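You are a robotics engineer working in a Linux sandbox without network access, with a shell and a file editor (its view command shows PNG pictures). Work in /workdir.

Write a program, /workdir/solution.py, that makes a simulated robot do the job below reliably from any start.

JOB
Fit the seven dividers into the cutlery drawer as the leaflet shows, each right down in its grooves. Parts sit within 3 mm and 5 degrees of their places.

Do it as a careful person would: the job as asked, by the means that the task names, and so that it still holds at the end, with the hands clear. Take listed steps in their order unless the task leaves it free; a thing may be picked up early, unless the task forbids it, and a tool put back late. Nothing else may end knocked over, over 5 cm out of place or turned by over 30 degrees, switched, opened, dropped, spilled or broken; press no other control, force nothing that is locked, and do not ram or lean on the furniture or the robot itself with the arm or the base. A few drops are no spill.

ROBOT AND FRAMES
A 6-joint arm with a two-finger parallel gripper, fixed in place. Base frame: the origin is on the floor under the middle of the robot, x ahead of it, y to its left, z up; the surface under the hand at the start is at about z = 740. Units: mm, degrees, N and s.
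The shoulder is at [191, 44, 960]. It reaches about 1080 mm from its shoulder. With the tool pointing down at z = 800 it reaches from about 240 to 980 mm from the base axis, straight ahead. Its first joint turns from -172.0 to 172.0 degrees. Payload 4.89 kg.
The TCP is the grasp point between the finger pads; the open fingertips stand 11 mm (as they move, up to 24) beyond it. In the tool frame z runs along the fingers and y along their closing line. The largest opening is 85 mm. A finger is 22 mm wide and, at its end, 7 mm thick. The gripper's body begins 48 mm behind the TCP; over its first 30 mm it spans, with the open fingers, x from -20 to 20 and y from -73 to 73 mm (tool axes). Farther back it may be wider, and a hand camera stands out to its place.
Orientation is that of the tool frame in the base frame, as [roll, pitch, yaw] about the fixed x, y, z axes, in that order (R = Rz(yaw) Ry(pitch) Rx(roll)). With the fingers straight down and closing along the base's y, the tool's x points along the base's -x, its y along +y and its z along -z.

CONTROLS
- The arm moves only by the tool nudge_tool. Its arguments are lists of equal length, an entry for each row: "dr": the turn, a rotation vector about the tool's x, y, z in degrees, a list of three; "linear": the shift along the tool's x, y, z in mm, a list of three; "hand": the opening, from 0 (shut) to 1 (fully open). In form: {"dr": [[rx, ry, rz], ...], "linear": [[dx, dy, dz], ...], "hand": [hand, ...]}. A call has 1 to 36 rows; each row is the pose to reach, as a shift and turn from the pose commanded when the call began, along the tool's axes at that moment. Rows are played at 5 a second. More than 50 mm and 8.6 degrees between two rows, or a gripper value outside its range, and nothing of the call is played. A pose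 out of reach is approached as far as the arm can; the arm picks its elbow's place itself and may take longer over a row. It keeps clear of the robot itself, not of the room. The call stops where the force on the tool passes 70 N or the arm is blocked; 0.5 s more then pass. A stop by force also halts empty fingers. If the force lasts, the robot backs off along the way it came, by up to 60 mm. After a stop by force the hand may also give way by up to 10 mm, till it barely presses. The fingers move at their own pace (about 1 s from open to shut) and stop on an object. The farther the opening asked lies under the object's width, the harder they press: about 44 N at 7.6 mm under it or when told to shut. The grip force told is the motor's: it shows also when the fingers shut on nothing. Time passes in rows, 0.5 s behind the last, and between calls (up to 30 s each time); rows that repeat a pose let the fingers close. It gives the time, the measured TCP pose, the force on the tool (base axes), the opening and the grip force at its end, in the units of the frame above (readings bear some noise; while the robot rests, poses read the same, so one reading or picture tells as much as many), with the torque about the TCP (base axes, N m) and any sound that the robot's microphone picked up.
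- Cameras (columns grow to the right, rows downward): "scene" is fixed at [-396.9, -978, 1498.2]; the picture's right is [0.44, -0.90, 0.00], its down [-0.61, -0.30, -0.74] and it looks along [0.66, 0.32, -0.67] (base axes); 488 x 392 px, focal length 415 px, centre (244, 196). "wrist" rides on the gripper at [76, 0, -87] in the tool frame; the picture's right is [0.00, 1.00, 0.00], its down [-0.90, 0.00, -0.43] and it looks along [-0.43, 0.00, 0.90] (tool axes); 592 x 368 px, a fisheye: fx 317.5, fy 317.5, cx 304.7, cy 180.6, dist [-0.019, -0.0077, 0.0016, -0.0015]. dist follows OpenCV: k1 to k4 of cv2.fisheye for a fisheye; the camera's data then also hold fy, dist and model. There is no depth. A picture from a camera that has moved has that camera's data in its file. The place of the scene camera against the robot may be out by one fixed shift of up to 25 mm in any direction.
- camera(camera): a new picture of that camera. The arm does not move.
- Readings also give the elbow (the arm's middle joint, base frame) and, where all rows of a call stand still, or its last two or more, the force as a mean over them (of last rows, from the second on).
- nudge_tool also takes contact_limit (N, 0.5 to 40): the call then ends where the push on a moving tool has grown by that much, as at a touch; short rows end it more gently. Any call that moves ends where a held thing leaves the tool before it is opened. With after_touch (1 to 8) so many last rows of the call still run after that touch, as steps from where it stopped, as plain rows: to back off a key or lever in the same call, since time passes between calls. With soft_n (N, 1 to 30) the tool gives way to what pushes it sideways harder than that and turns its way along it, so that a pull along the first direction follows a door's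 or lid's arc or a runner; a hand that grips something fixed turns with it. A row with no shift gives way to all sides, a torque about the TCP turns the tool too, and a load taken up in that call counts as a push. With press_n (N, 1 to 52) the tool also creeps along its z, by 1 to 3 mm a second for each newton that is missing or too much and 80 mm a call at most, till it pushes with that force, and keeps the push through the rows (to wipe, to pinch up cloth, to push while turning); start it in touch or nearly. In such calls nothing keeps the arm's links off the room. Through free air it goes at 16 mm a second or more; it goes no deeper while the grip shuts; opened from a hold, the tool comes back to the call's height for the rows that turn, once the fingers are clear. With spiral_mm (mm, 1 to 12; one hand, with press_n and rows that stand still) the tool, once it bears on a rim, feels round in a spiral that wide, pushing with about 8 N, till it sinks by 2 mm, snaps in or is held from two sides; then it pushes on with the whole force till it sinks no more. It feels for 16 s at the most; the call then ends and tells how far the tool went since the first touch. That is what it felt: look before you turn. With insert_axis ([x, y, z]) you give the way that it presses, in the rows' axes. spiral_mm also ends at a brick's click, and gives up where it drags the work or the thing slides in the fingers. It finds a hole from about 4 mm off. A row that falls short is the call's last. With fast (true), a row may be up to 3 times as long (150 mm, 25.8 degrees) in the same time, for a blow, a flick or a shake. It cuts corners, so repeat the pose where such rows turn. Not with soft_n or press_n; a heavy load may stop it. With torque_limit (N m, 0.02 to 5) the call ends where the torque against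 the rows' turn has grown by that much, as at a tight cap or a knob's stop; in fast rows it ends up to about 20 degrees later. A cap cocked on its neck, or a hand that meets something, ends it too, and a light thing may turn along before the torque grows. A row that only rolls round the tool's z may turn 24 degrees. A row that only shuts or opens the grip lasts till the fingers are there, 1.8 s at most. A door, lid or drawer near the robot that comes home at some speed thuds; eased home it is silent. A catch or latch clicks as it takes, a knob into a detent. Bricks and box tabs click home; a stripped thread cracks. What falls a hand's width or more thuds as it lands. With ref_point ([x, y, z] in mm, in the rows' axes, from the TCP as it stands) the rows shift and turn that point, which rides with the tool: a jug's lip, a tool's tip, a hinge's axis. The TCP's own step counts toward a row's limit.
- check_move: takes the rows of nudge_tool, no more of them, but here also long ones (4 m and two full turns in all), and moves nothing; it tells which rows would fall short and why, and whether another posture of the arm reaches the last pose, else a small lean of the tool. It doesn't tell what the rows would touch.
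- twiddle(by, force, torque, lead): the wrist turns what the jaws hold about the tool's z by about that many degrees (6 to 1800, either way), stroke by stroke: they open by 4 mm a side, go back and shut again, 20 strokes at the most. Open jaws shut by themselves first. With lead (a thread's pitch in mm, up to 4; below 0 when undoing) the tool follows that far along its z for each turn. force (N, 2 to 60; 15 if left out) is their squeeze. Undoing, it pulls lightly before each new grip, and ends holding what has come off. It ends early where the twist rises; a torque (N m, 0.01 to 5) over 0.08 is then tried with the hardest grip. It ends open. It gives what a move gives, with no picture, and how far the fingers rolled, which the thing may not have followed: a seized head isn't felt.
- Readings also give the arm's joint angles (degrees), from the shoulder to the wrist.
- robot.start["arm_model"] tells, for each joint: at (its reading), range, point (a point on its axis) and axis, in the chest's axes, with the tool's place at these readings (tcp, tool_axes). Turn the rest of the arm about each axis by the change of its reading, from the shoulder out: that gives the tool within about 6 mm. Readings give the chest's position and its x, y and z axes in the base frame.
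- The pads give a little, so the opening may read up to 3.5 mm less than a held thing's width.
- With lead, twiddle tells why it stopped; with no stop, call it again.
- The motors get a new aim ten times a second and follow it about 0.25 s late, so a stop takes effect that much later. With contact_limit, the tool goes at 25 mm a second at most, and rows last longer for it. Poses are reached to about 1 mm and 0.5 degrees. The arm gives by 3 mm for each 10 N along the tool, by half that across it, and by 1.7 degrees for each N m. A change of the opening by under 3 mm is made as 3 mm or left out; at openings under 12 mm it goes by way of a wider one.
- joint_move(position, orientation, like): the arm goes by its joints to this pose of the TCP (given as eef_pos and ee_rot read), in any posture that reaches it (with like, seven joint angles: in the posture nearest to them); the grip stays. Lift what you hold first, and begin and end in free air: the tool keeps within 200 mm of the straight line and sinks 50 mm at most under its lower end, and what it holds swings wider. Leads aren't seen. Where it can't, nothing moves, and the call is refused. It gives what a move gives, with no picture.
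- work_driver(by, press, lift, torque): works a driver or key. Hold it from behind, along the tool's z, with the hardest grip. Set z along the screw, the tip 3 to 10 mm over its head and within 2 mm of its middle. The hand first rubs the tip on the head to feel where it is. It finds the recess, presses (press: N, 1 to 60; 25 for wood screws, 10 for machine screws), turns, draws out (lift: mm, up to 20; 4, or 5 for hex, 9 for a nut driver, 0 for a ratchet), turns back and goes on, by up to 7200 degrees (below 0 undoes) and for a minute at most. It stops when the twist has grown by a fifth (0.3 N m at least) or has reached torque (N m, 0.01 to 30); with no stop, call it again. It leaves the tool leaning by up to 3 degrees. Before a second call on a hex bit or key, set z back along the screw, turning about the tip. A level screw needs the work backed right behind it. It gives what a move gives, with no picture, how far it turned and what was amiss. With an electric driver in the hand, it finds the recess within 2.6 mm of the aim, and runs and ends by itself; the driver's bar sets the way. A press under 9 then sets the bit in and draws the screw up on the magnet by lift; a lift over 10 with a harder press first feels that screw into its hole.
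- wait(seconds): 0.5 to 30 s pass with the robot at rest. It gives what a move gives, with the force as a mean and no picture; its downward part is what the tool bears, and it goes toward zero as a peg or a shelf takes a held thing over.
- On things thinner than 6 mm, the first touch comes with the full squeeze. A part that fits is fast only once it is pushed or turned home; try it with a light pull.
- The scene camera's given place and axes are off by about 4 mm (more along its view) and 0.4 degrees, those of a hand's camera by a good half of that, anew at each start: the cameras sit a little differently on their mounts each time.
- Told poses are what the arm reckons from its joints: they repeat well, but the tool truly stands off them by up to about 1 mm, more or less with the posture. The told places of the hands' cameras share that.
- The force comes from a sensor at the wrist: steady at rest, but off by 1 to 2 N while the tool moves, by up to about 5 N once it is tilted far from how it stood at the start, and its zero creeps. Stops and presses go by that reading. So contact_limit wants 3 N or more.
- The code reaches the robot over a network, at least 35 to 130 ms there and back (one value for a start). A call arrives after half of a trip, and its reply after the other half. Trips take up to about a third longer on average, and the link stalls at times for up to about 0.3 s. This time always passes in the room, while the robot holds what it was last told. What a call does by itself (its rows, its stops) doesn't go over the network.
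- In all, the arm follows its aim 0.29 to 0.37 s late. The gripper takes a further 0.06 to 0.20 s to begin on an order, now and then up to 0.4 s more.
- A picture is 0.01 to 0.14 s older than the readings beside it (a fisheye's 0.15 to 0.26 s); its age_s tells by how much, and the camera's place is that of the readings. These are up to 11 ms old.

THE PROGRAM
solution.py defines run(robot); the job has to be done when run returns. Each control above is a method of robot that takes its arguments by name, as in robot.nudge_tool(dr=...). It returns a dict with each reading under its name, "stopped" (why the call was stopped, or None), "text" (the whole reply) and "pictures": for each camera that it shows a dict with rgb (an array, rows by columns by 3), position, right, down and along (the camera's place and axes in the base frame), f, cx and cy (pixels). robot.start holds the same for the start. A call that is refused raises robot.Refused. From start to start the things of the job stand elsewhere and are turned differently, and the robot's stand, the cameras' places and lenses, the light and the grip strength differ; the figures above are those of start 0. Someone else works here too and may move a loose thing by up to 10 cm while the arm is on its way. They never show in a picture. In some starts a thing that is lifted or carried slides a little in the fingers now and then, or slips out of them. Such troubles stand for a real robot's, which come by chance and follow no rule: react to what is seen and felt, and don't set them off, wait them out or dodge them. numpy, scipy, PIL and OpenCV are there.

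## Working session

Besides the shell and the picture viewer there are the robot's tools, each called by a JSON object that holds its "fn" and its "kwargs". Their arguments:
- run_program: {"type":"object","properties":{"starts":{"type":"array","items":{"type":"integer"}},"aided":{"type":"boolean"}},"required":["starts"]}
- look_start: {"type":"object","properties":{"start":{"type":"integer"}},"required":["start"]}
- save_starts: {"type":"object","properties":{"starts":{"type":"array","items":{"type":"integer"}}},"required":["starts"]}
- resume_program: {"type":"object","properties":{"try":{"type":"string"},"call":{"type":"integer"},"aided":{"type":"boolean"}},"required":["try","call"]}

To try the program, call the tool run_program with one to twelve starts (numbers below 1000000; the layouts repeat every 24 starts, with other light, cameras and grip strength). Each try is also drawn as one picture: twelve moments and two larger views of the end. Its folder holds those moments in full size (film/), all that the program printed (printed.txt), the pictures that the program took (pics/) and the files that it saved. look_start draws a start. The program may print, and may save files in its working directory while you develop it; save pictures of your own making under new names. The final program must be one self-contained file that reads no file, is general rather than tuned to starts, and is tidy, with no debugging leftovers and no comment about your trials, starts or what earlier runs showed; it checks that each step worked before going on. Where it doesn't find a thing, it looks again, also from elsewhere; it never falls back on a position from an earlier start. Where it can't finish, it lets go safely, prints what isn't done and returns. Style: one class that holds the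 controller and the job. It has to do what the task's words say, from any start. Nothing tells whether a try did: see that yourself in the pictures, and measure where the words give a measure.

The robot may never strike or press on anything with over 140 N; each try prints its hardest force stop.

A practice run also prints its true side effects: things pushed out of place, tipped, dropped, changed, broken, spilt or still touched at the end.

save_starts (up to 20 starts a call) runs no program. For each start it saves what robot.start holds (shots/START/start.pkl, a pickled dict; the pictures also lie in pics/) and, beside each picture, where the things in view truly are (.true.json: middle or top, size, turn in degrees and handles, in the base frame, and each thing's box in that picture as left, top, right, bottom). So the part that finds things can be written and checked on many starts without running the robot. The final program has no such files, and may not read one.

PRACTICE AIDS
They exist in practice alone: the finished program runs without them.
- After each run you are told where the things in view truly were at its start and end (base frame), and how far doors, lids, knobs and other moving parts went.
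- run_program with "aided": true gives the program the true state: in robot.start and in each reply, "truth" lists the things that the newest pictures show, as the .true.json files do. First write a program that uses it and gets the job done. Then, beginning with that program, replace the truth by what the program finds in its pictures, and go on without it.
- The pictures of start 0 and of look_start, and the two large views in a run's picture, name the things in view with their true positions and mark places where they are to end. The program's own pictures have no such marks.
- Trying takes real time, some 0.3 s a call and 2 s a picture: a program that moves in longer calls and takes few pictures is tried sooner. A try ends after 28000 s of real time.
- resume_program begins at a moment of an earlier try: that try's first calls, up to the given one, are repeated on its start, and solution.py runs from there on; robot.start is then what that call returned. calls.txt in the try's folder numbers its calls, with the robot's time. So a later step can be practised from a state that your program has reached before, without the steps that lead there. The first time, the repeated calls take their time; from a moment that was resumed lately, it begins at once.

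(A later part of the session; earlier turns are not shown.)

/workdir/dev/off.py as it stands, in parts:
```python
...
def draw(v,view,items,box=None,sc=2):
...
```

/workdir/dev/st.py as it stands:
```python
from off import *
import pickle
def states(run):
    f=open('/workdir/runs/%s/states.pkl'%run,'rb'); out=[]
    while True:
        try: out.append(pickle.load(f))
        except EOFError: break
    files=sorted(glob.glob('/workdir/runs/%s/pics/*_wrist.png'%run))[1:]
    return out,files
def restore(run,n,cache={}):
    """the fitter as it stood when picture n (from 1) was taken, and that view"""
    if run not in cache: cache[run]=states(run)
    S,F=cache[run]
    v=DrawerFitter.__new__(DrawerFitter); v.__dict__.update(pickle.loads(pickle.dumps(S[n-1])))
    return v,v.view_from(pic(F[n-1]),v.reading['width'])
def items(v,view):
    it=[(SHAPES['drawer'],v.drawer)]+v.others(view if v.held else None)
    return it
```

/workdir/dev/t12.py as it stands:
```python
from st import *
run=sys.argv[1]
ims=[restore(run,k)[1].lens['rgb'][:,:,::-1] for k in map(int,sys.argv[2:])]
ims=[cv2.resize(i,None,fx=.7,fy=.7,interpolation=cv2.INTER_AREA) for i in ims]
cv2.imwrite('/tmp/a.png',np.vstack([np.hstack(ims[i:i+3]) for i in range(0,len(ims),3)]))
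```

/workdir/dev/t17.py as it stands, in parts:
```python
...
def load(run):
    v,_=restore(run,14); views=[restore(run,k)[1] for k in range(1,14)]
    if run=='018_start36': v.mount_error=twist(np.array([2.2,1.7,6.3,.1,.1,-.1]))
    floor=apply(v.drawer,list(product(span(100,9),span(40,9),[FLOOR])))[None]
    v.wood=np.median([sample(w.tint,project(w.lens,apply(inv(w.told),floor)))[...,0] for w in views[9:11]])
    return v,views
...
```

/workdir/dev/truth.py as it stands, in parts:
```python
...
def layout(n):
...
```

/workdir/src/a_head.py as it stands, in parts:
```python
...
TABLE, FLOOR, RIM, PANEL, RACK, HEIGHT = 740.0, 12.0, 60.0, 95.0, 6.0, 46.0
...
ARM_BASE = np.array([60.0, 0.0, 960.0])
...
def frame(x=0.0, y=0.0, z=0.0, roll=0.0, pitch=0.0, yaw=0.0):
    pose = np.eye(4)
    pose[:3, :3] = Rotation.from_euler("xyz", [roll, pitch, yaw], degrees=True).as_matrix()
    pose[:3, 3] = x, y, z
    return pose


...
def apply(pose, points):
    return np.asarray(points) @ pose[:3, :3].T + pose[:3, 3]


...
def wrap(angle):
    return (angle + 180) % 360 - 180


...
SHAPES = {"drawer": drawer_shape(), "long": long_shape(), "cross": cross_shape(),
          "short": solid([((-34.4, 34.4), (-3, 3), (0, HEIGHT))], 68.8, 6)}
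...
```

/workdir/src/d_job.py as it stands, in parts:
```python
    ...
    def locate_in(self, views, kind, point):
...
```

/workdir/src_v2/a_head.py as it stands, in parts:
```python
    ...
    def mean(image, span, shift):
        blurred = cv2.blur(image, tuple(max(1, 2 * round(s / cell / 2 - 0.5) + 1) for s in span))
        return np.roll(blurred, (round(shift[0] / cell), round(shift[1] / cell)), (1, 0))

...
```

{"fn": "run_program", "kwargs": {"starts": [0,2], "aided": true}}

```text
start 0: the program ran to its end; ended at 962 s after 419 calls; force stops 0; side effects: cd long0 on the floor; picture: runs/022_start0/film.png
truly, at the start (base frame, mm): cutlery drawer middle [372.0, -602.0, 787.0], turned -131.0 degrees; long divider middle [167.0, -813.0, 769.0], turned -46.0 degrees; long divider middle [132.0, -846.0, 769.0], turned -46.0 degrees; cross divider middle [57.0, -966.0, 769.0], turned -168.0 degrees; short divider middle [551.0, -285.0, 769.0], turned -115.0 degrees; short divider middle [650.0, -331.0, 769.0], turned -115.0 degrees; short divider middle [528.0, -333.0, 769.0], turned -115.0 degrees; short divider middle [627.0, -380.0, 769.0], turned -115.0 degrees; divider rack middle [589.0, -332.0, 749.0], turned -115.0 degrees
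truly, at the end (base frame, mm): cutlery drawer middle [372.0, -602.0, 787.0], turned -131.0 degrees; long divider middle [-179.0, -203.0, 5.0], turned 123.0 degrees; long divider middle [382.0, -645.0, 775.0], turned -131.0 degrees; cross divider middle [57.0, -966.0, 769.0], turned -168.0 degrees; short divider middle [551.0, -285.0, 769.0], turned -115.0 degrees; short divider middle [650.0, -331.0, 769.0], turned -115.0 degrees; short divider middle [528.0, -333.0, 769.0], turned -115.0 degrees; short divider middle [627.0, -380.0, 769.0], turned -115.0 degrees; leaflet middle [567.0, -831.0, 873.0], turned -125.0 degrees; divider rack middle [150.0, -829.0, 749.0], turned -136.0 degrees
Not done: long

start 2: the program ran to its end; ended at 2636 s after 1057 calls; force stops 0; side effects: none; picture: runs/022_start2/film.png
truly, at the start (base frame, mm): cutlery drawer middle [344.0, -536.0, 787.0], turned -143.0 degrees; long divider middle [142.0, -743.0, 769.0], turned -43.0 degrees; long divider middle [109.0, -779.0, 769.0], turned -43.0 degrees; cross divider middle [-27.0, -785.0, 769.0], turned -130.0 degrees; short divider middle [537.0, -191.0, 769.0], turned -140.0 degrees; short divider middle [608.0, -275.0, 769.0], turned -140.0 degrees; short divider middle [496.0, -226.0, 769.0], turned -140.0 degrees; short divider middle [567.0, -310.0, 769.0], turned -140.0 degrees
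truly, at the end (base frame, mm): cutlery drawer middle [405.0, -557.0, 787.0], turned -137.0 degrees; long divider middle [324.0, -500.0, 799.0], turned -136.0 degrees; long divider middle [413.0, -601.0, 799.0], turned -137.0 degrees; cross divider middle [-27.0, -785.0, 769.0], turned -130.0 degrees; short divider middle [537.0, -191.0, 769.0], turned -140.0 degrees; short divider middle [608.0, -275.0, 769.0], turned -140.0 degrees; short divider middle [496.0, -226.0, 769.0], turned -140.0 degrees; short divider middle [567.0, -310.0, 769.0], turned -140.0 degrees; leaflet middle [600.0, -830.0, 873.0], turned -124.0 degrees; divider rack middle [125.0, -761.0, 749.0], turned -133.0 degrees
Not done: long
```

```bash
cd /workdir && for r in 022_start0 022_start2; do echo == $r; grep -v "^  off\|^  pic [0-9]\|^    \|measure\|held\|candidate" runs/$r/log.txt | cut -c1-260 | head -70; done
```

```text
== 022_start0
calibrated [ 1.49  0.29 -1.68 -0.07  0.03  0.09] [ 355.3 -620.4  740. ] [0.82 0.84 0.84 0.84 0.89 0.9 ]
===== long 0 36.67 53.2
  pick long [ 0.5  0.7  0.1  0.  -0.   0.1] grip 10.0 [826. -82. 789. 180.  -0. 134.]
DROP at 11 of 28
AGAIN
calibrated [ 0.94  0.49 -1.71 -0.07  0.19 -0.15] [ 355.2 -620.3  740. ] [0.83 0.88 0.77 0.83 0.84 0.88]
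  check [0.01 0.  ] [-0.1 -0.  -0.3 -0.1 -0.   0.4]
RECOVER long [ 277. -558.  786.] [   4. -100.   46.]
  located long 0.08 [[0.28, 0.179], [0.26, 0.126], [0.28, 0.179], [0.248, 0.117]] [ 166.9 -709.9  777.6] [  0.5  -1.8 -41. ] coarse [ 170. -706.  776.] [ -2.  -0. -41.]
  truth [133.0, -846.0, 769.0] -46.0 0 [746.0, 792.0] in drawer frame [316. -20.  29.]
  pick long [-0.3 -0.4 -0.   0.   0.   0.2] grip 10.0 [856. -85. 789. 180.   0. 134.]
  drawer moved [ 0.01 -0.07 -0.01 -0.    0.   -0.03]
  drawer moved [ 0.05 -0.05 -0.1   0.   -0.    0.08]
  seated -0.5 [0.  1.9 6.2] [-0.9 -0.7  0. ]
  check [0.92 0.67] [ 0.3  0.7 -0.2  0.3 -1.1 -0.4]
===== long 0 -36.67 272.4
RECOVER long [ 132. -849.  763.] [319. -19.  23.]
  located long 0.07 [[0.292, 0.238], [0.344, 0.233], [0.287, 0.225], [0.352, 0.246]] [ 213.6 -637.3  807.1] [ 145.3   -1.5 -129.6] coarse [ 215. -636.  802.] [32.  0. 50.]
  truth [382.0, -645.0, 775.0] -131.0 0 [752.0, 798.0] in drawer frame [ 1. 37. 35.]
AGAIN
calibrated [ 0.88  0.65 -1.71 -0.03  0.17  0.03] [ 355.2 -620.3  740. ] [0.85 0.88 0.83 0.85 0.86 0.91]
  check [0.01 0.  ] [ 0.   0.  -0.1  0.  -0.1  0.3]
RECOVER long [ 281. -554.  785.] [ -1. -99.  45.]
  located long 0.11 [[0.373, 0.157], [0.381, 0.162], [0.378, 0.151], [0.381, 0.198]] [ 263.3 -566.6  785.8] [179.2  -2.4  50. ] coarse [ 264. -567.  780.] [   3.    1. -131.]
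  truth [382.0, -645.0, 775.0] -131.0 0 [752.0, 798.0] in drawer frame [ 1. 36. 35.]
AGAIN
calibrated [ 1.53  0.44 -1.77 -0.04  0.02  0.2 ] [ 355.3 -620.3  740. ] [0.87 0.89 0.85 0.85 0.9  0.89]
  check [0.01 0.  ] [ 0.1  0.2  0.4  0.1  0.  -0.1]
RECOVER long [ 279. -557.  787.] [  3. -99.  47.]
  located long 0.1 [[0.44, 0.387], [0.439, 0.246], [0.427, 0.298], [0.45, 0.168]] [ 277.4 -552.9  778.1] [   5.6   -2.4 -130.6] coarse [ 276. -554.  779.] [   2.    0. -131.]
  truth [382.0, -645.0, 775.0] -131.0 0 [752.0, 798.0] in drawer frame [ 1. 36. 35.]
AGAIN
calibrated [ 1.24  0.74 -1.71  0.    0.12 -0.07] [ 355.4 -620.3  740. ] [0.85 0.88 0.85 0.85 0.89 0.93]
  check [0.01 0.  ] [-0.   0.   0.1 -0.  -0.2  0.6]
RECOVER long [ 278. -558.  786.] [   4. -100.   46.]
  located long 0.11 [[0.376, 0.168], [0.362, 0.171], [0.375, 0.221], [0.366, 0.161]] [ 263.7 -564.1  787.9] [-179.5   -1.7   49.7] coarse [ 265. -566.  781.] [-3. -1. 49.]
  truth [382.0, -645.0, 775.0] -131.0 0 [752.0, 798.0] in drawer frame [ 1. 36. 35.]
AGAIN
calibrated [ 1.44  0.3  -1.87 -0.06  0.11 -0.05] [ 355.2 -620.2  740. ] [0.85 0.88 0.81 0.85 0.87 0.9 ]
  check [0.01 0.  ] [ 0.   0.1  0.2  0.   0.1 -0. ]
RECOVER long [ 279. -557.  786.] [  3. -99.  45.]
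  located long 0.11 [[0.378, 0.262], [0.382, 0.21], [0.376, 0.257], [0.385, 0.196]] [ 274.3 -556.4  788.3] [   7.1    1.5 -130.4] coarse [ 275. -555.  781.] [   3.    1. -131.]
  truth [382.0, -645.0, 775.0] -131.0 0 [752.0, 798.0] in drawer frame [ 1. 36. 35.]
AGAIN
calibrated [ 1.37  0.42 -1.75 -0.06  0.15 -0.18] [ 355.2 -620.3  740. ] [0.84 0.88 0.85 0.85 0.89 0.91]
  check [0.01 0.  ] [-0.1  0.1  0.8 -0.1  0.   1. ]
RECOVER long [ 278. -558.  786.] [   4. -100.   46.]
  located long 0.11 [[0.446, 0.285], [0.462, 0.238], [0.452, 0.249], [0.468, 0.147]] [ 276.8 -554.4  783.7] [   4.5   -1.1 -131. ] coarse [ 276. -554.  779.] [   1.    0. -131.]
  truth [382.0, -645.0, 775.0] -131.0 0 [752.0, 798.0] in drawer frame [ 2. 36. 35.]
AGAIN
calibrated [ 1.21  0.65 -1.78 -0.03  0.14 -0.12] [ 355.3 -620.3  740. ] [0.86 0.88 0.84 0.84 0.87 0.9 ]
  check [0.01 0.  ] [ 0.1  0.1  0.2  0.1 -0.  -0. ]
== 022_start2
calibrated [-3.31 -1.13  0.12 -0.16  0.05  0.01] [ 324.1 -551.7  740. ] [0.9  0.91 0.93 0.91 0.91 0.91]
===== long 0 36.67 51.9
  pick long [0.2 0.5 0.  0.  0.  0.2] grip 10.0 [756. -83. 789. 180.   0. 137.]
DROP at 13 of 31
AGAIN
calibrated [-3.36 -1.    0.16 -0.13  0.06 -0.  ] [ 324.1 -551.7  740. ] [0.87 0.91 0.87 0.9  0.89 0.88]
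  check [0. 0.] [ 0.  -0.   0.   0.  -0.  -0.1]
RECOVER long [ 200. -500.  822.] [  68. -115.   82.]
  located long 0.36 [[0.383, 0.231], [0.373, 0.208], [0.39, 0.302], [0.377, 0.209]] [ 204.4 -502.8  845.2] [168.    1.1 -59.5] coarse [ 204. -505.  840.] [-20.   2. -60.]
  truth [201.0, -501.0, 823.0] -59.0 0 [800.0, 846.0] in drawer frame [  68. -114.   83.]
  pick long [-0.   0.6  0.   0.   0.   0.2] grip 10.0 [788. -86. 789. 180.   0. 137.]
  drawer moved [-0.07  0.    0.02 -0.01  0.01  0.03]
  drawer moved [ 0.13  0.12  0.09  0.   -0.    0.09]
INSERT FAILED
  drawer moved [-0.18  0.17 -0.06  0.   -0.   -0.1 ]
  drawer moved [-0.07 -0.13 -0.12 -0.    0.    0.05]
  seated 16.2 [-0.9  4.3 19. ] [-2.1  0.1  0. ]
  check [0.84 0.84] [-1.4  0.2  6.4 -2.  -0.1 28.3]
PRESS
STOP stopped in row 11: the force on the tool changed by as much as was asked; the commanded pose now lies on the row's line, as far along as the tool got : 0.0 | grasp_force: 29.7 | joint angles: [-76.6, 32.0, 0.0, 95.6, 127.5, 89.9, 66.7] | elbow: [119.0, -2
  check [0.75 0.83] [-1.4  0.3  6.1 -2.   0.2 28.1]
PRESS
STOP stopped in row 11: the force on the tool changed by as much as was asked; the commanded pose now lies on the row's line, as far along as the tool got : 0.0 | grasp_force: 31.3 | joint angles: [-76.5, 31.9, 0.0, 95.6, 127.5, 90.2, 66.9] | elbow: [118.9, -2
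  check [0.72 0.83] [-1.5  0.3  6.1 -2.1  0.3 27.9]
PRESS
STOP stopped in row 11: the force on the tool changed by as much as was asked; the commanded pose now lies on the row's line, as far along as the tool got : 0.0 | grasp_force: 31.3 | joint angles: [-76.6, 32.0, 0.0, 95.5, 127.3, 89.9, 66.7] | elbow: [119.0, -2
AGAIN
calibrated [-3.35 -0.85  0.04 -0.12  0.03  0.06] [ 324.1 -551.7  740. ] [0.85 0.91 0.82 0.88 0.86 0.84]
  check [0.74 0.82] [-1.3  0.3  6.6 -1.8 -0.1 26.8]
PRESS
STOP stopped in row 11: the force on the tool changed by as much as was asked; the commanded pose now lies on the row's line, as far along as the tool got : 0.0 | grasp_force: 31.6 | joint angles: [-76.5, 31.9, 0.0, 95.6, 127.7, 90.2, 66.9] | elbow: [119.1, -2
  check [0.74 0.77] [-1.4  0.5  5.7 -2.   0.2 27.3]
PRESS
STOP stopped in row 11: the force on the tool changed by as much as was asked; the commanded pose now lies on the row's line, as far along as the tool got rasp_force: 31.0 | joint angles: [-76.6, 32.0, 0.0, 95.5, 127.5, 90.0, 66.9] | elbow: [119.0, -217.1, 132
  check [0.72 0.86] [-1.2  0.7  5.8 -1.8 -0.2 27.6]
PRESS
STOP stopped in row 11: the force on the tool changed by as much as was asked; the commanded pose now lies on the row's line, as far along as the tool got rasp_force: 31.9 | joint angles: [-76.6, 31.9, 0.0, 95.6, 127.4, 90.0, 66.9] | elbow: [118.9, -216.9, 132
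RECOVER long [ 187. -519.  807.] [  90. -108.   66.]
  located long 0.82 [[0.77, 0.815], [0.768, 0.523], [0.784, 0.902], [0.766, 0.519]] [ 186.  -516.6  806. ] [ 87.7  14.5 -60. ] coarse [ 184. -513.  806.] [-92.  12. -60.]
  truth [185.0, -516.0, 806.0] -60.0 88 [752.0, 861.0] in drawer frame [  90. -112.   66.]
  pinches [0.8 1.6 1.6 2.4 2.4 3.3 3.3 4.1 4.1]
STOP stopped in row 12: the force on the tool changed by as much as was asked; the commanded pose now lies on the row's line, as far along as the tool got : 54.3 | grasp_force: 0.3 | joint angles: [-86.7, 26.5, 0.0, 106.0, 120.4, 98.4, 153.7] | elbow: [77.7, -
  pinch depth 9.9 [-0.5 -0.9  0.4]
  pinched 45.9 8.4 [ 1.37 -0.96  2.28]
STOP stopped in row 8: the force on the tool changed by as much as was asked; the commanded pose now lies on the row's line, as far along as the tool got orce: 38.3 | joint angles: [-86.4, 25.2, 0.0, 103.9, 116.7, 98.5, 154.2] | elbow: [78.0, -180.0, 1345.0] |
STOP stopped in row 15: the force on the tool changed by as much as was asked; the commanded pose now lies on the row's line, as far along as the tool got  45.9 | grasp_force: 37.9 | joint angles: [-86.8, 26.0, 0.0, 106.5, 121.2, 98.1, 153.7] | elbow: [76.9, -
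  set down [ 0.3 -0.1 -0.3 -0.1  0.7  0.3] 45.9 [-0.3 -0.9  0.4]
  located long 0.82 [[0.752, 0.51], [0.777, 0.904], [0.753, 0.495], [0.758, 0.81]] [ 186.5 -516.2  805.8] [ 87.6  12.6 -60.1] coarse [ 184. -512.  805.] [-89. -10. 120.]
  truth [186.0, -516.0, 806.0] -60.0 89 [758.0, 854.0] in drawer frame [  90. -111.   66.]
  pinches [0.8 1.6 1.6 2.4 2.4 3.3 3.3 4.1 4.1]
STOP stopped in row 11: the force on the tool changed by as much as was asked; the commanded pose now lies on the row's line, as far along as the tool got : 54.3 | grasp_force: 0.0 | joint angles: [-87.0, 25.7, 0.0, 107.5, 122.8, 97.7, 153.4] | elbow: [77.1, -
  pinch depth 9.7 [-0.5 -0.4  0.6]
  pinched 45.9 8.4 [ 0.   -0.21  2.61]
STOP stopped in row 13: the force on the tool changed by as much as was asked; the commanded pose now lies on the row's line, as far along as the tool got : 0.0 | grasp_force: 28.2 | joint angles: [-87.0, 25.1, 0.0, 107.5, 122.4, 97.5, 153.3] | elbow: [76.1, -
  set down [-1.1 -0.4 -3.1 -0.   0.3 -0.1] 0.0 [-0.8 -0.8  0.3]
  located long 0.81 [[0.704, 0.396], [0.694, 0.253], [0.701, 0.431], [0.67, 0.266]] [ 256.7 -434.5  812.9] [ 93.   12.4 -33.9] coarse [ 258. -433.  808.] [-86.  10. -35.]
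  truth [262.0, -438.0, 811.0] -34.0 94 [764.0, 859.0] in drawer frame [ -18. -128.   71.]
  pinches [0.7 1.5 1.5 2.3 2.4 3.2 3.2 4.  4. ]
  pinch depth 16.3 [-0.4  -0.4   0.24]
  pinched 45.9 16.2 [-0.37 -0.46  0.58]
  set down [ 1.6  0.1  7.5 -0.   0.1 -0. ] 0.0 [-0.66 -0.31  0.25]
  located long 0.84 [[0.825, 0.856], [0.79, 0.474], [0.81, 0.752], [0.786, 0.474]] [ 300.5 -518.8  782.6] [89.1  7.7 29.2] coarse [ 302. -518.  782.] [89.  8. 29.]
  truth [300.0, -518.0, 783.0] 29.0 89 [752.0, 813.0] in drawer frame [ -1. -41.  43.]
  pinches [0.4 1.2 1.2 2.  2.1 2.8 2.9 3.7 3.8]
  pinch depth 15.7 [ 0.16 -0.15  0.22]
  pinched 45.9 16.0 [-0.03 -0.16  0.32]
STOP stopped in row 12: the force on the tool changed by as much as was asked; the commanded pose now lies on the row's line, as far along as the tool got 45.6 | grasp_force: 38.2 | joint angles: [-57.9, 18.2, 0.0, 114.4, 132.6, 89.9, -4.2] | elbow: [137.2, -1
  set down [ 0.   0.  -7.1 -0.1 -0.   0.2] 45.6 [-0.5  0.1  0.9]
  located long 0.62 [[0.67, 0.19], [0.673, 0.247], [0.67, 0.156], [0.666, 0.21]] [ 433.4 -363.   810.9] [ 84.1   2.4 129.3] coarse [ 428. -359.  824.] [-63. -12. -51.]
  truth [442.0, -376.0, 805.0] 129.0 90 [800.0, 810.0] in drawer frame [-199.  -71.   65.]
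```

View /workdir/runs/022_start2/film.png

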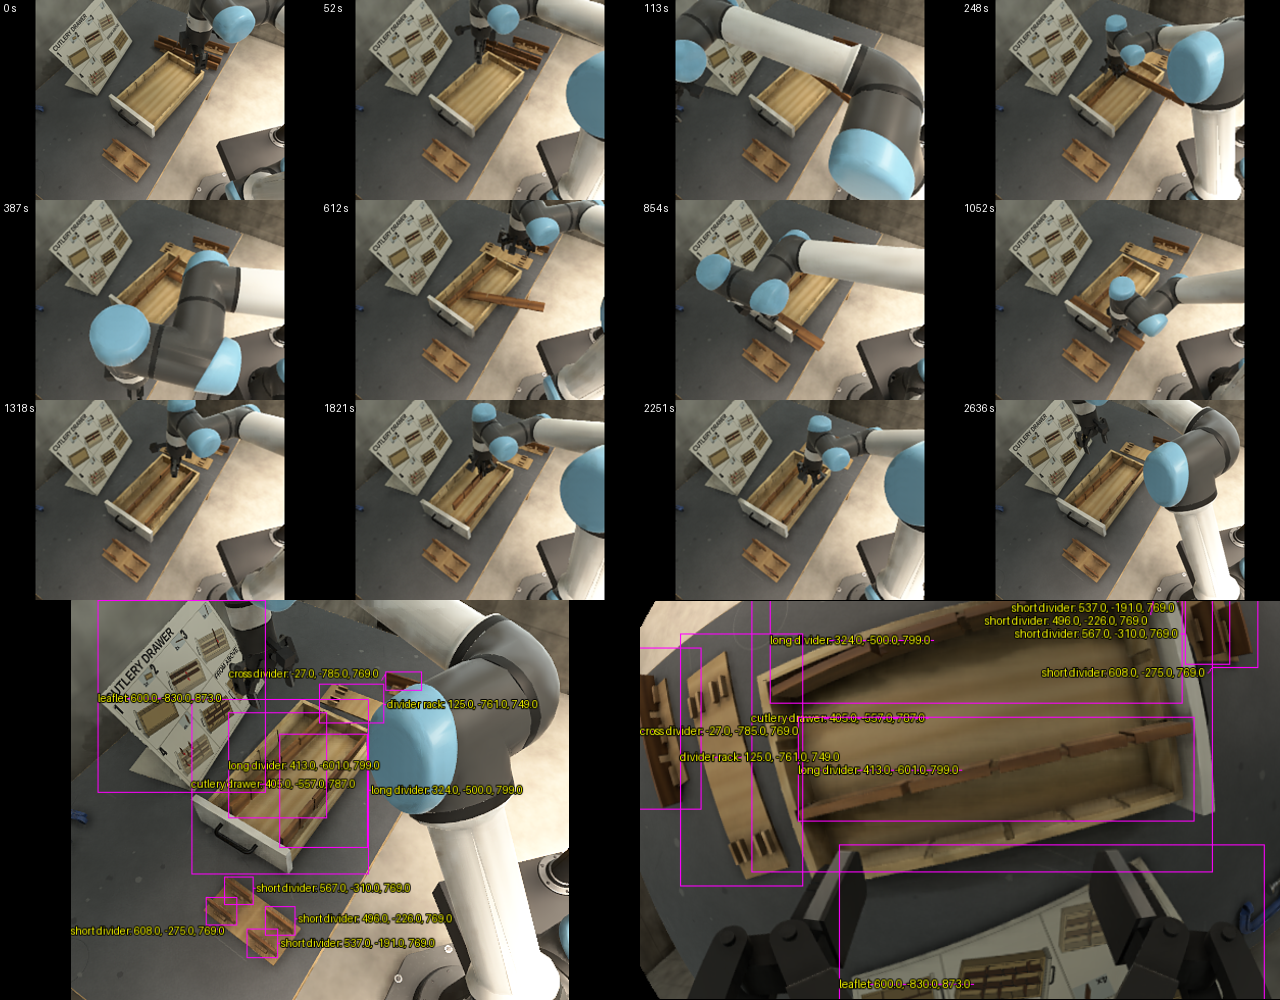

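```bash
cd /workdir && grep -v "^  off\|^  pic [0-9]\|^    \|measure\|candidate" runs/022_start2/log.txt | sed -e 's/STOP stopped in row \([0-9]*\): \(.\{25\}\).*/STOP \1 \2/' | cut -c1-230 | sed -n '76,135p'; grep -n "RECOVER\|pic \|located" runs/022_start2/log.txt | grep -B1 "located" | grep pic | head -12 | tr '\n' ' '
```

```text
  set down [ 0.   0.  -7.1 -0.1 -0.   0.2] 45.6 [-0.5  0.1  0.9]
  located long 0.62 [[0.67, 0.19], [0.673, 0.247], [0.67, 0.156], [0.666, 0.21]] [ 433.4 -363.   810.9] [ 84.1   2.4 129.3] coarse [ 428. -359.  824.] [-63. -12. -51.]
  truth [442.0, -376.0, 805.0] 129.0 90 [800.0, 810.0] in drawer frame [-199.  -71.   65.]
  pinches [0.1 0.9 0.9 1.7 1.7 2.6 2.6 3.4 3.4]
STOP 13 the force on the tool cha
  pinch depth -16.5 [-0.5  0.   2.6]
STOP 13 the force on the tool cha
  pinch depth -15.2 [ 0.  -0.7  2.8]
STOP 13 the force on the tool cha
  pinch depth -17.3 [-0.2 -0.3  2.6]
STOP 13 the force on the tool cha
  pinch depth -14.3 [-0.9 -0.3  2.8]
STOP 13 the force on the tool cha
  pinch depth -18.2 [-0.4  0.   1.8]
STOP 13 the force on the tool cha
  pinch depth -12.7 [ 0.1 -0.3  2.3]
  located long 0.62 [[0.673, 0.204], [0.716, 0.179], [0.663, 0.238], [0.7, 0.207]] [ 435.4 -366.2  810.2] [ 82.3   2.  129.3] coarse [ 426. -357.  820.] [-119.   12.  129.]
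  truth [442.0, -376.0, 805.0] 129.0 90 [800.0, 810.0] in drawer frame [-199.  -71.   65.]
  pinches [0.1 0.9 0.9 1.7 1.7 2.6 2.6 3.4 3.4]
STOP 13 the force on the tool cha
  pinch depth -16.2 [-0.3 -0.3  1.3]
STOP 13 the force on the tool cha
  pinch depth -15.0 [-0.2  0.1  2.1]
STOP 13 the force on the tool cha
  pinch depth -16.9 [-0.2 -0.2  1.9]
STOP 13 the force on the tool cha
  pinch depth -14.5 [ 0.  -0.2  2.6]
STOP 13 the force on the tool cha
  pinch depth -17.5 [-0.3 -0.2  2.8]
STOP 13 the force on the tool cha
  pinch depth -13.6 [-0.7 -0.4  2.2]
AGAIN
calibrated [-3.05 -0.89  0.05 -0.11  0.03 -0.1 ] [ 347.4 -537.1  740. ] [0.77 0.8  0.77 0.81 0.93 0.8 ]
  check [0.84 0.89] [-0.7 -0.  -0.3 -0.7  0.1  0.5]
===== long 0 -36.67 1002.0
RECOVER long [ 443. -378.  807.] [-175.  -62.   67.]
  located long 0.73 [[0.809, 0.401], [0.792, 0.269], [0.804, 0.358], [0.793, 0.283]] [ 438.6 -370.   806.6] [ 89.8   1.2 129.5] coarse [ 439. -371.  806.] [ 90.   3. 129.]
  truth [442.0, -376.0, 805.0] 129.0 90 [800.0, 810.0] in drawer frame [-175.  -64.   65.]
  pinches [ 2.6  3.4  8.   9.9  9.9 10.5 10.7 12.4 15.7]
  pinch depth 16.5 [-0.01 -0.06  0.96]
  pinched 45.6 16.4 [-0.11 -0.07  1.14]
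STOP 15 the force on the tool cha
  set down [-0.6 -0.  -1.  -0.1  0.1  0.2] 45.9 [-0.2  0.8  1.9]
  located long 0.81 [[0.805, 0.828], [0.82, 0.525], [0.829, 0.934], [0.806, 0.525]] [ 469.9 -354.9  839.8] [ 89.5   0.3 129.7] coarse [ 473. -358.  841.] [-71.  -1. 130.]
  truth [469.0, -355.0, 840.0] 130.0 90 [835.0, 845.0] in drawer frame [-210.  -62.  100.]
  pinches [1.]
  pinch depth 16.5 [-0.1  -0.06  0.91]
  pinched 45.6 16.4 [-0.19  0.18  1.26]
STOP 15 the force on the tool cha
  set down [-0.5 -0.1 -0.6  0.1  0.2 -0.2] 45.6 [-0.6 -5.2  4.1]
  located long 0.38 [[0.752, 0.437], [0.741, 0.252], [0.752, 0.397], [0.752, 0.187]] [ 440.3 -318.8  857.7] [ -0.2   0.3 130.3] coarse [ 442. -323.  857.] [  5.   0. 131.]
  truth [434.0, -313.0, 858.0] 130.0 0 [835.0, 881.0] in drawer frame [-210. -117.  118.]
  pick long [ 6.9 -0.4 -0.   0.2 -0.3 -0.1] grip 10.0 [486. -40. 878. 180.   0. 130.]
  held 0.66 0.86 [ 0.73 -0.45  0.09 -0.    0.   -0.04] 10.0
  held 0.83 0.81 [-0.01  0.1   0.04 -0.    1.48 -0.09] 10.0
DROP at 17 of 21
AGAIN
calibrated [-3.04 -1.04 -0.03 -0.13  0.01  0.04] [ 347.5 -537.1  740. ] [0.86 0.89 0.91 0.92 0.87 0.84]
  check [0.09 0.  ] [ 0.3 -0.3  1.8  0.3  0.3 -0.1]
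RECOVER long [ 290. -470.  783.] [  2. -89.  43.]
115:  pic 37 289:  pic 75 310:  pic 81 331:  pic 87 350:  pic 93 369:  pic 99 396:  pic 105 470:  pic 126 489:  pic 132 508:  pic 138 579:  pic 162 639:  pic 183 
```

```bash
cd /workdir && head -c 600 runs/022_start2/calls.txt; python3 - <<'E'
import json,glob
for n in range(24):
    d=json.load(open(f'/workdir/shots/{n}/pics/000_scene.true.json'))
    if n==0: print(d.keys())
E
```

```text
1 3.6 s nudge_tool
2 3.7 s camera
3 6.7 s nudge_tool
4 6.8 s camera
5 9.7 s nudge_tool
6 9.8 s camera
7 12.8 s nudge_tool
8 12.9 s camera
9 15.8 s nudge_tool
10 15.9 s camera
11 18.9 s nudge_tool
12 19.0 s camera
13 23.3 s nudge_tool
14 24.6 s nudge_tool
15 24.7 s camera
16 30.2 s nudge_tool
17 31.5 s nudge_tool
18 31.6 s camera
19 35.7 s nudge_tool
20 35.8 s camera
21 40.0 s nudge_tool
22 40.0 s camera
23 42.8 s nudge_tool
24 42.9 s camera
25 47.4 s nudge_tool
26 47.5 s camera
27 51.9 s nudge_tool
28 52.0 s camera
29 63.1 s nudge_tool
30 66.2 s nudge_tool
31 66.2 s camera
32 67.3 s nudge_tooldict_keys(['time_s', 'things'])
```

```bash
cd /workdir
cat > dev/leaf.py <<'E'
from st import *
import os
def leaflets():
    L={}
    for n in range(24):
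        for f in ('scene','wrist'):
            for t in json.load(open(f'/workdir/shots/{n}/pics/000_{f}.true.json'))['things']:
                if t['name'].startswith('leaflet'): L[n]=t
    for f in sorted(glob.glob('/workdir/runs/*/states.pkl')):
        run=f.split('/')[-2]; n=int(run.split('start')[1])%24
        if n in L: continue
        for s in states(run)[0][:14]:
            for t in s.get('truth') or []:
                if t['name'].startswith('leaflet'): L[n]=t
    for f in glob.glob('/workdir/runs/010*/**/*.true.json',recursive=True):
        n=int(f.split('start')[1].split('/')[0])%24
        for t in json.load(open(f))['things']:
            if t['name'].startswith('leaflet'): L.setdefault(n,t)
    return L
if __name__=='__main__':
    L=leaflets(); json.dump(L,open('/workdir/dev/leaflets.json','w'))
    for n in range(24):
        T=layout(n); d=[t for t in T if t[0]=='drawer'][0]; D=frame(*d[1],TABLE,yaw=d[2])
        if apply(inv(D),ARM_BASE)[1]>0: D=D@frame(yaw=180)
        f=lambda c:np.round(apply(inv(D),[c[0],c[1],0])[:2]).astype(int).tolist()
        s=' '.join('%s%s %d'%(t[0][0],f(t[1]),wrap(2*(t[2]-d[2]))/2) for t in T if t[0] in('long','cross'))
        sh=[t[1] for t in T if t[0]=='short']
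        t=L.get(n)
        print(n,'base',f(ARM_BASE),'leaf',(f(t['centre']),int(wrap(2*(t['yaw']-d[2]))/2),t['size']) if t else None,s,'s',f(np.mean(sh,0)) if sh else None)
E
cd dev; python3 leaf.py
```

```text
0 base [-276, -630] leaf ([19, 297], 6, [420.0, 193.0, 265.0]) l[268, -16] 85 l[316, -21] 85 c[455, 1] 53 s [-372, -13]
1 base [-398, -580] leaf None l[266, 13] 86 l[314, 10] 86 c[422, -24] 54 s [-378, 78]
2 base [-122, -599] leaf ([-54, 389], 19, [420.0, 193.0, 265.0]) l[260, 44] -80 l[308, 53] -80 c[420, -24] -77 s [-364, -103]
3 base [-373, -664] leaf None l[271, -31] 82 l[318, -38] 82 c[407, -200] 77 s [-405, -12]
4 base [-218, -536] leaf ([-5, 385], -1, [420.0, 193.0, 265.0]) l[333, 76] 89 l[381, 75] 89 c[464, 17] -87 s [-307, -82]
5 base [-244, -630] leaf ([46, 316], -2, [420.0, 193.0, 265.0]) l[267, 10] 83 l[314, 4] 83 c[410, -27] 83 s [-359, 121]
6 base [-368, -515] leaf ([-87, 288], -6, [420.0, 193.0, 265.0]) l[264, 117] 85 l[311, 112] 85 c[375, 25] 84 s [-371, 78]
7 base [-191, -479] leaf ([-100, 385], 10, [420.0, 193.0, 265.0]) l[276, 81] 89 l[325, 81] 89 c[457, 57] 60 s [-328, 115]
8 base [-150, -743] leaf ([-151, 274], 7, [420.0, 193.0, 265.0]) l[264, 16] -85 l[312, 20] -85 c[389, 97] -76 s [-405, -74]
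9 base [-447, -567] leaf ([13, 295], -14, [420.0, 193.0, 265.0]) l[263, -64] 74 l[309, -76] 74 c[399, -176] 74 s [-341, 63]
10 base [-170, -660] leaf ([26, 311], -1, [420.0, 193.0, 265.0]) l[311, 26] -87 l[359, 28] -87 c[478, -85] -55 s [-321, -24]
11 base [-337, -615] leaf ([-54, 405], -3, [420.0, 193.0, 265.0]) l[254, 1] 89 l[302, -1] 89 c[380, -42] -89 s [-397, -16]
12 base [-170, -603] leaf ([-90, 370], -1, [420.0, 193.0, 265.0]) l[286, 8] 86 l[334, 4] 86 c[449, -100] 85 s [-362, -16]
13 base [-108, -654] leaf ([-139, 333], 18, [420.0, 193.0, 265.0]) l[285, 28] -79 l[333, 37] -79 c[443, 100] 73 s [-338, -174]
14 base [-254, -564] leaf ([-130, 374], -7, [420.0, 193.0, 265.0]) l[248, 103] -87 l[296, 105] -87 c[420, 1] 63 s [-377, 32]
15 base [-298, -653] leaf ([-114, 346], -2, [420.0, 193.0, 265.0]) l[248, 35] 88 l[296, 33] 88 c[411, 59] 66 s [-358, -8]
16 base [-249, -638] leaf ([-33, 341], 0, [420.0, 193.0, 265.0]) l[252, 80] -83 l[300, 85] -83 c[412, 10] -81 s [-385, -48]
17 base [-285, -537] leaf None l[275, 35] -89 l[322, 36] -89 c[436, 18] -86 s [-371, -37]
18 base [-395, -480] leaf None l[319, -84] 72 l[364, -99] 72 c[409, -215] 75 s [-290, 123]
19 base [-353, -572] leaf None l[258, -36] -84 l[305, -31] -84 c[390, -42] -82 s [-412, -26]
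20 base [-233, -626] leaf None l[274, 7] -86 l[322, 10] -86 c[426, -46] 68 s [-355, -56]
21 base [-110, -608] leaf None l[262, 111] -86 l[309, 114] -86 c[447, 28] -65 s [-389, -40]
22 base [-335, -633] leaf None l[269, 15] 88 l[317, 13] 88 c[413, -73] 80 s [-379, -45]
23 base [-259, -503] leaf None l[268, 37] 79 l[315, 28] 79 c[453, -75] -76 s [-368, 47]
```

```bash
cd /workdir && cat > dev/t28.py <<'E'
from st import *
import re
def cases(run):
    out=[];n=0;L=open(f'/workdir/runs/{run}/log.txt').read().split('\n')
    for i,l in enumerate(L):
        if l.startswith('  pic '): n=int(l.split()[1])
        if l.startswith('  located') and L[i+1].startswith('  truth'):
            m=re.match(r'  truth (\[.*?\]) (\S+) (\S+) (\[.*?\])',L[i+1])
            out.append((n,l.split()[1],np.array(eval(m[1])),float(m[2]),float(m[3])))
    return out
def test(run,n,kind,c,yaw,tilt,show=False):
    views=[restore(run,k)[1] for k in range(n-5,n+1)]
    v,_=restore(run,n); v.views=[]
    logs=[]; solution.LOG=lambda *a:logs.append(a)
    t=time.time(); pose=v.locate_in(views,kind,c+[8,-5,0]); a=[l for l in logs if l[0]=='  located'][-1]
    s='%s %3d %-5s true %s yaw %4d tilt %3d | score %.2f %s err %s rpy %s coarse %s %s %s %.0fs'%(run[-11:],n,kind,c,yaw,tilt,a[2],np.round(a[3],2)[:,1],np.round(a[4]-c,1),a[5],a[7]-c,a[8],'' if pose is not None else 'NONE',time.time()-t)
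    if pose is not None: s+=' tilt %.0f'%np.degrees(np.arccos(pose[2,2]))
    print(s,flush=True)
    if show and pose is not None:
        ims=[draw(v,w,[(SHAPES[kind],pose)],sc=1) for w in views]
        cv2.imwrite('/tmp/a.png',np.vstack([np.hstack(ims[:3]),np.hstack(ims[3:])]))
if __name__=='__main__':
    for arg in sys.argv[1:]:
        run,_,ns=arg.partition(':')
        for case in cases(run):
            if not ns or str(case[0]) in ns.split(','): test(run,*case,show=bool(ns))
E
cd dev; python3 t28.py 022_start2:37,75,93,138 ; python3 t12.py 022_start2 32 33 34 35 36 37 133 134 135 136 137 138
```

```text
022_start2  37 long  true [ 201. -501.  823.] yaw  -59 tilt   0 | score 0.46 [0.18 0.14 0.19 0.15] err [ 76.2 -22.1 -44.5] rpy [ 156.2   -0.2 -134.3] coarse [ 76. -21. -47.] [ -24.    0. -134.] NONE 7s
022_start2  75 long  true [ 185. -516.  806.] yaw  -60 tilt  88 | score 0.32 [0.28 0.29 0.26 0.28] err [ 192.1 -121.   -12.6] rpy [   0.9    2.2 -138.6] coarse [ 190. -119.   -7.] [10.  1. 40.]  5s tilt 2
022_start2  93 long  true [ 300. -518.  783.] yaw   29 tilt  89 | score 0.35 [0.15 0.16 0.16 0.15] err [-75.    3.6  47.2] rpy [  4.6  18.2 143.4] coarse [-75.   3.  47.] [ -5. -18. -37.] NONE 6s
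022_start2 138 long  true [ 434. -313.  858.] yaw  130 tilt   0 | score 0.38 [0.25 0.24 0.25 0.24] err [  -4.8 -133.4  -95.9] rpy [-91.3   7.7  29.5] coarse [  -5. -134.  -95.] [-90.   8.  30.]  5s tilt 91
```

View /tmp/a.png

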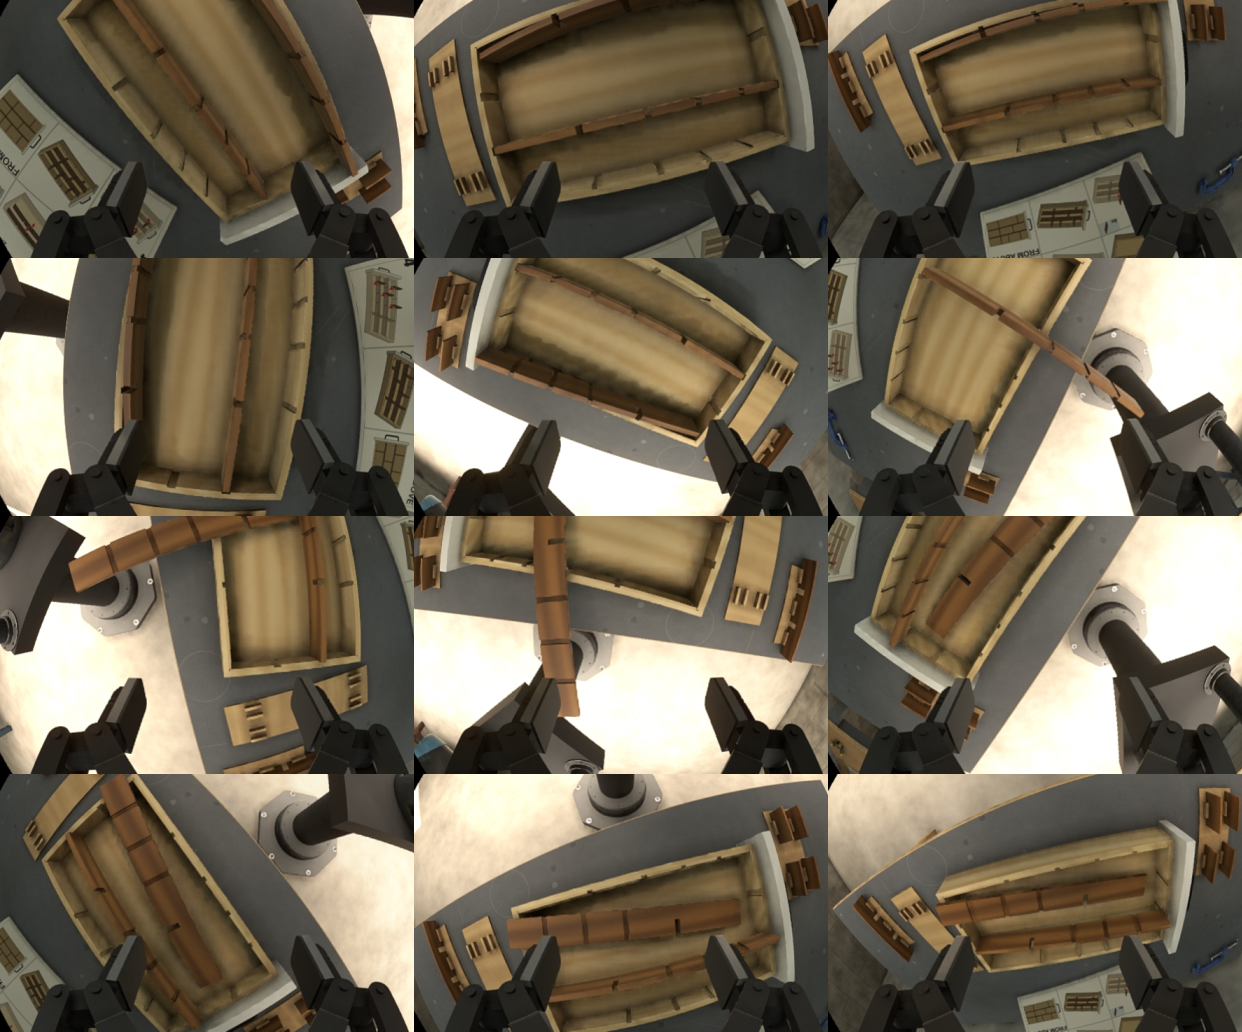

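```bash
cd /workdir/dev && sed -i "s|files=sorted(glob.glob('/workdir/runs/%s/pics/\*_wrist.png'%run))\[1:\]|files=sorted(glob.glob('/workdir/runs/%s/pics/*_wrist.png'%run),key=lambda f:int(f.split('/')[-1].split('_')[0]))[1:]|" st.py && python3 -c "
from st import *
S,F=states('022_start2'); print(len(S),len(F),F[:3],F[-3:])"; python3 t12.py 022_start2 32 33 34 35 36 37 133 134 135 136 137 138
```

```text
338 338 ['/workdir/runs/022_start2/pics/002_wrist.png', '/workdir/runs/022_start2/pics/005_wrist.png', '/workdir/runs/022_start2/pics/007_wrist.png'] ['/workdir/runs/022_start2/pics/1124_wrist.png', '/workdir/runs/022_start2/pics/1126_wrist.png', '/workdir/runs/022_start2/pics/1128_wrist.png']
```

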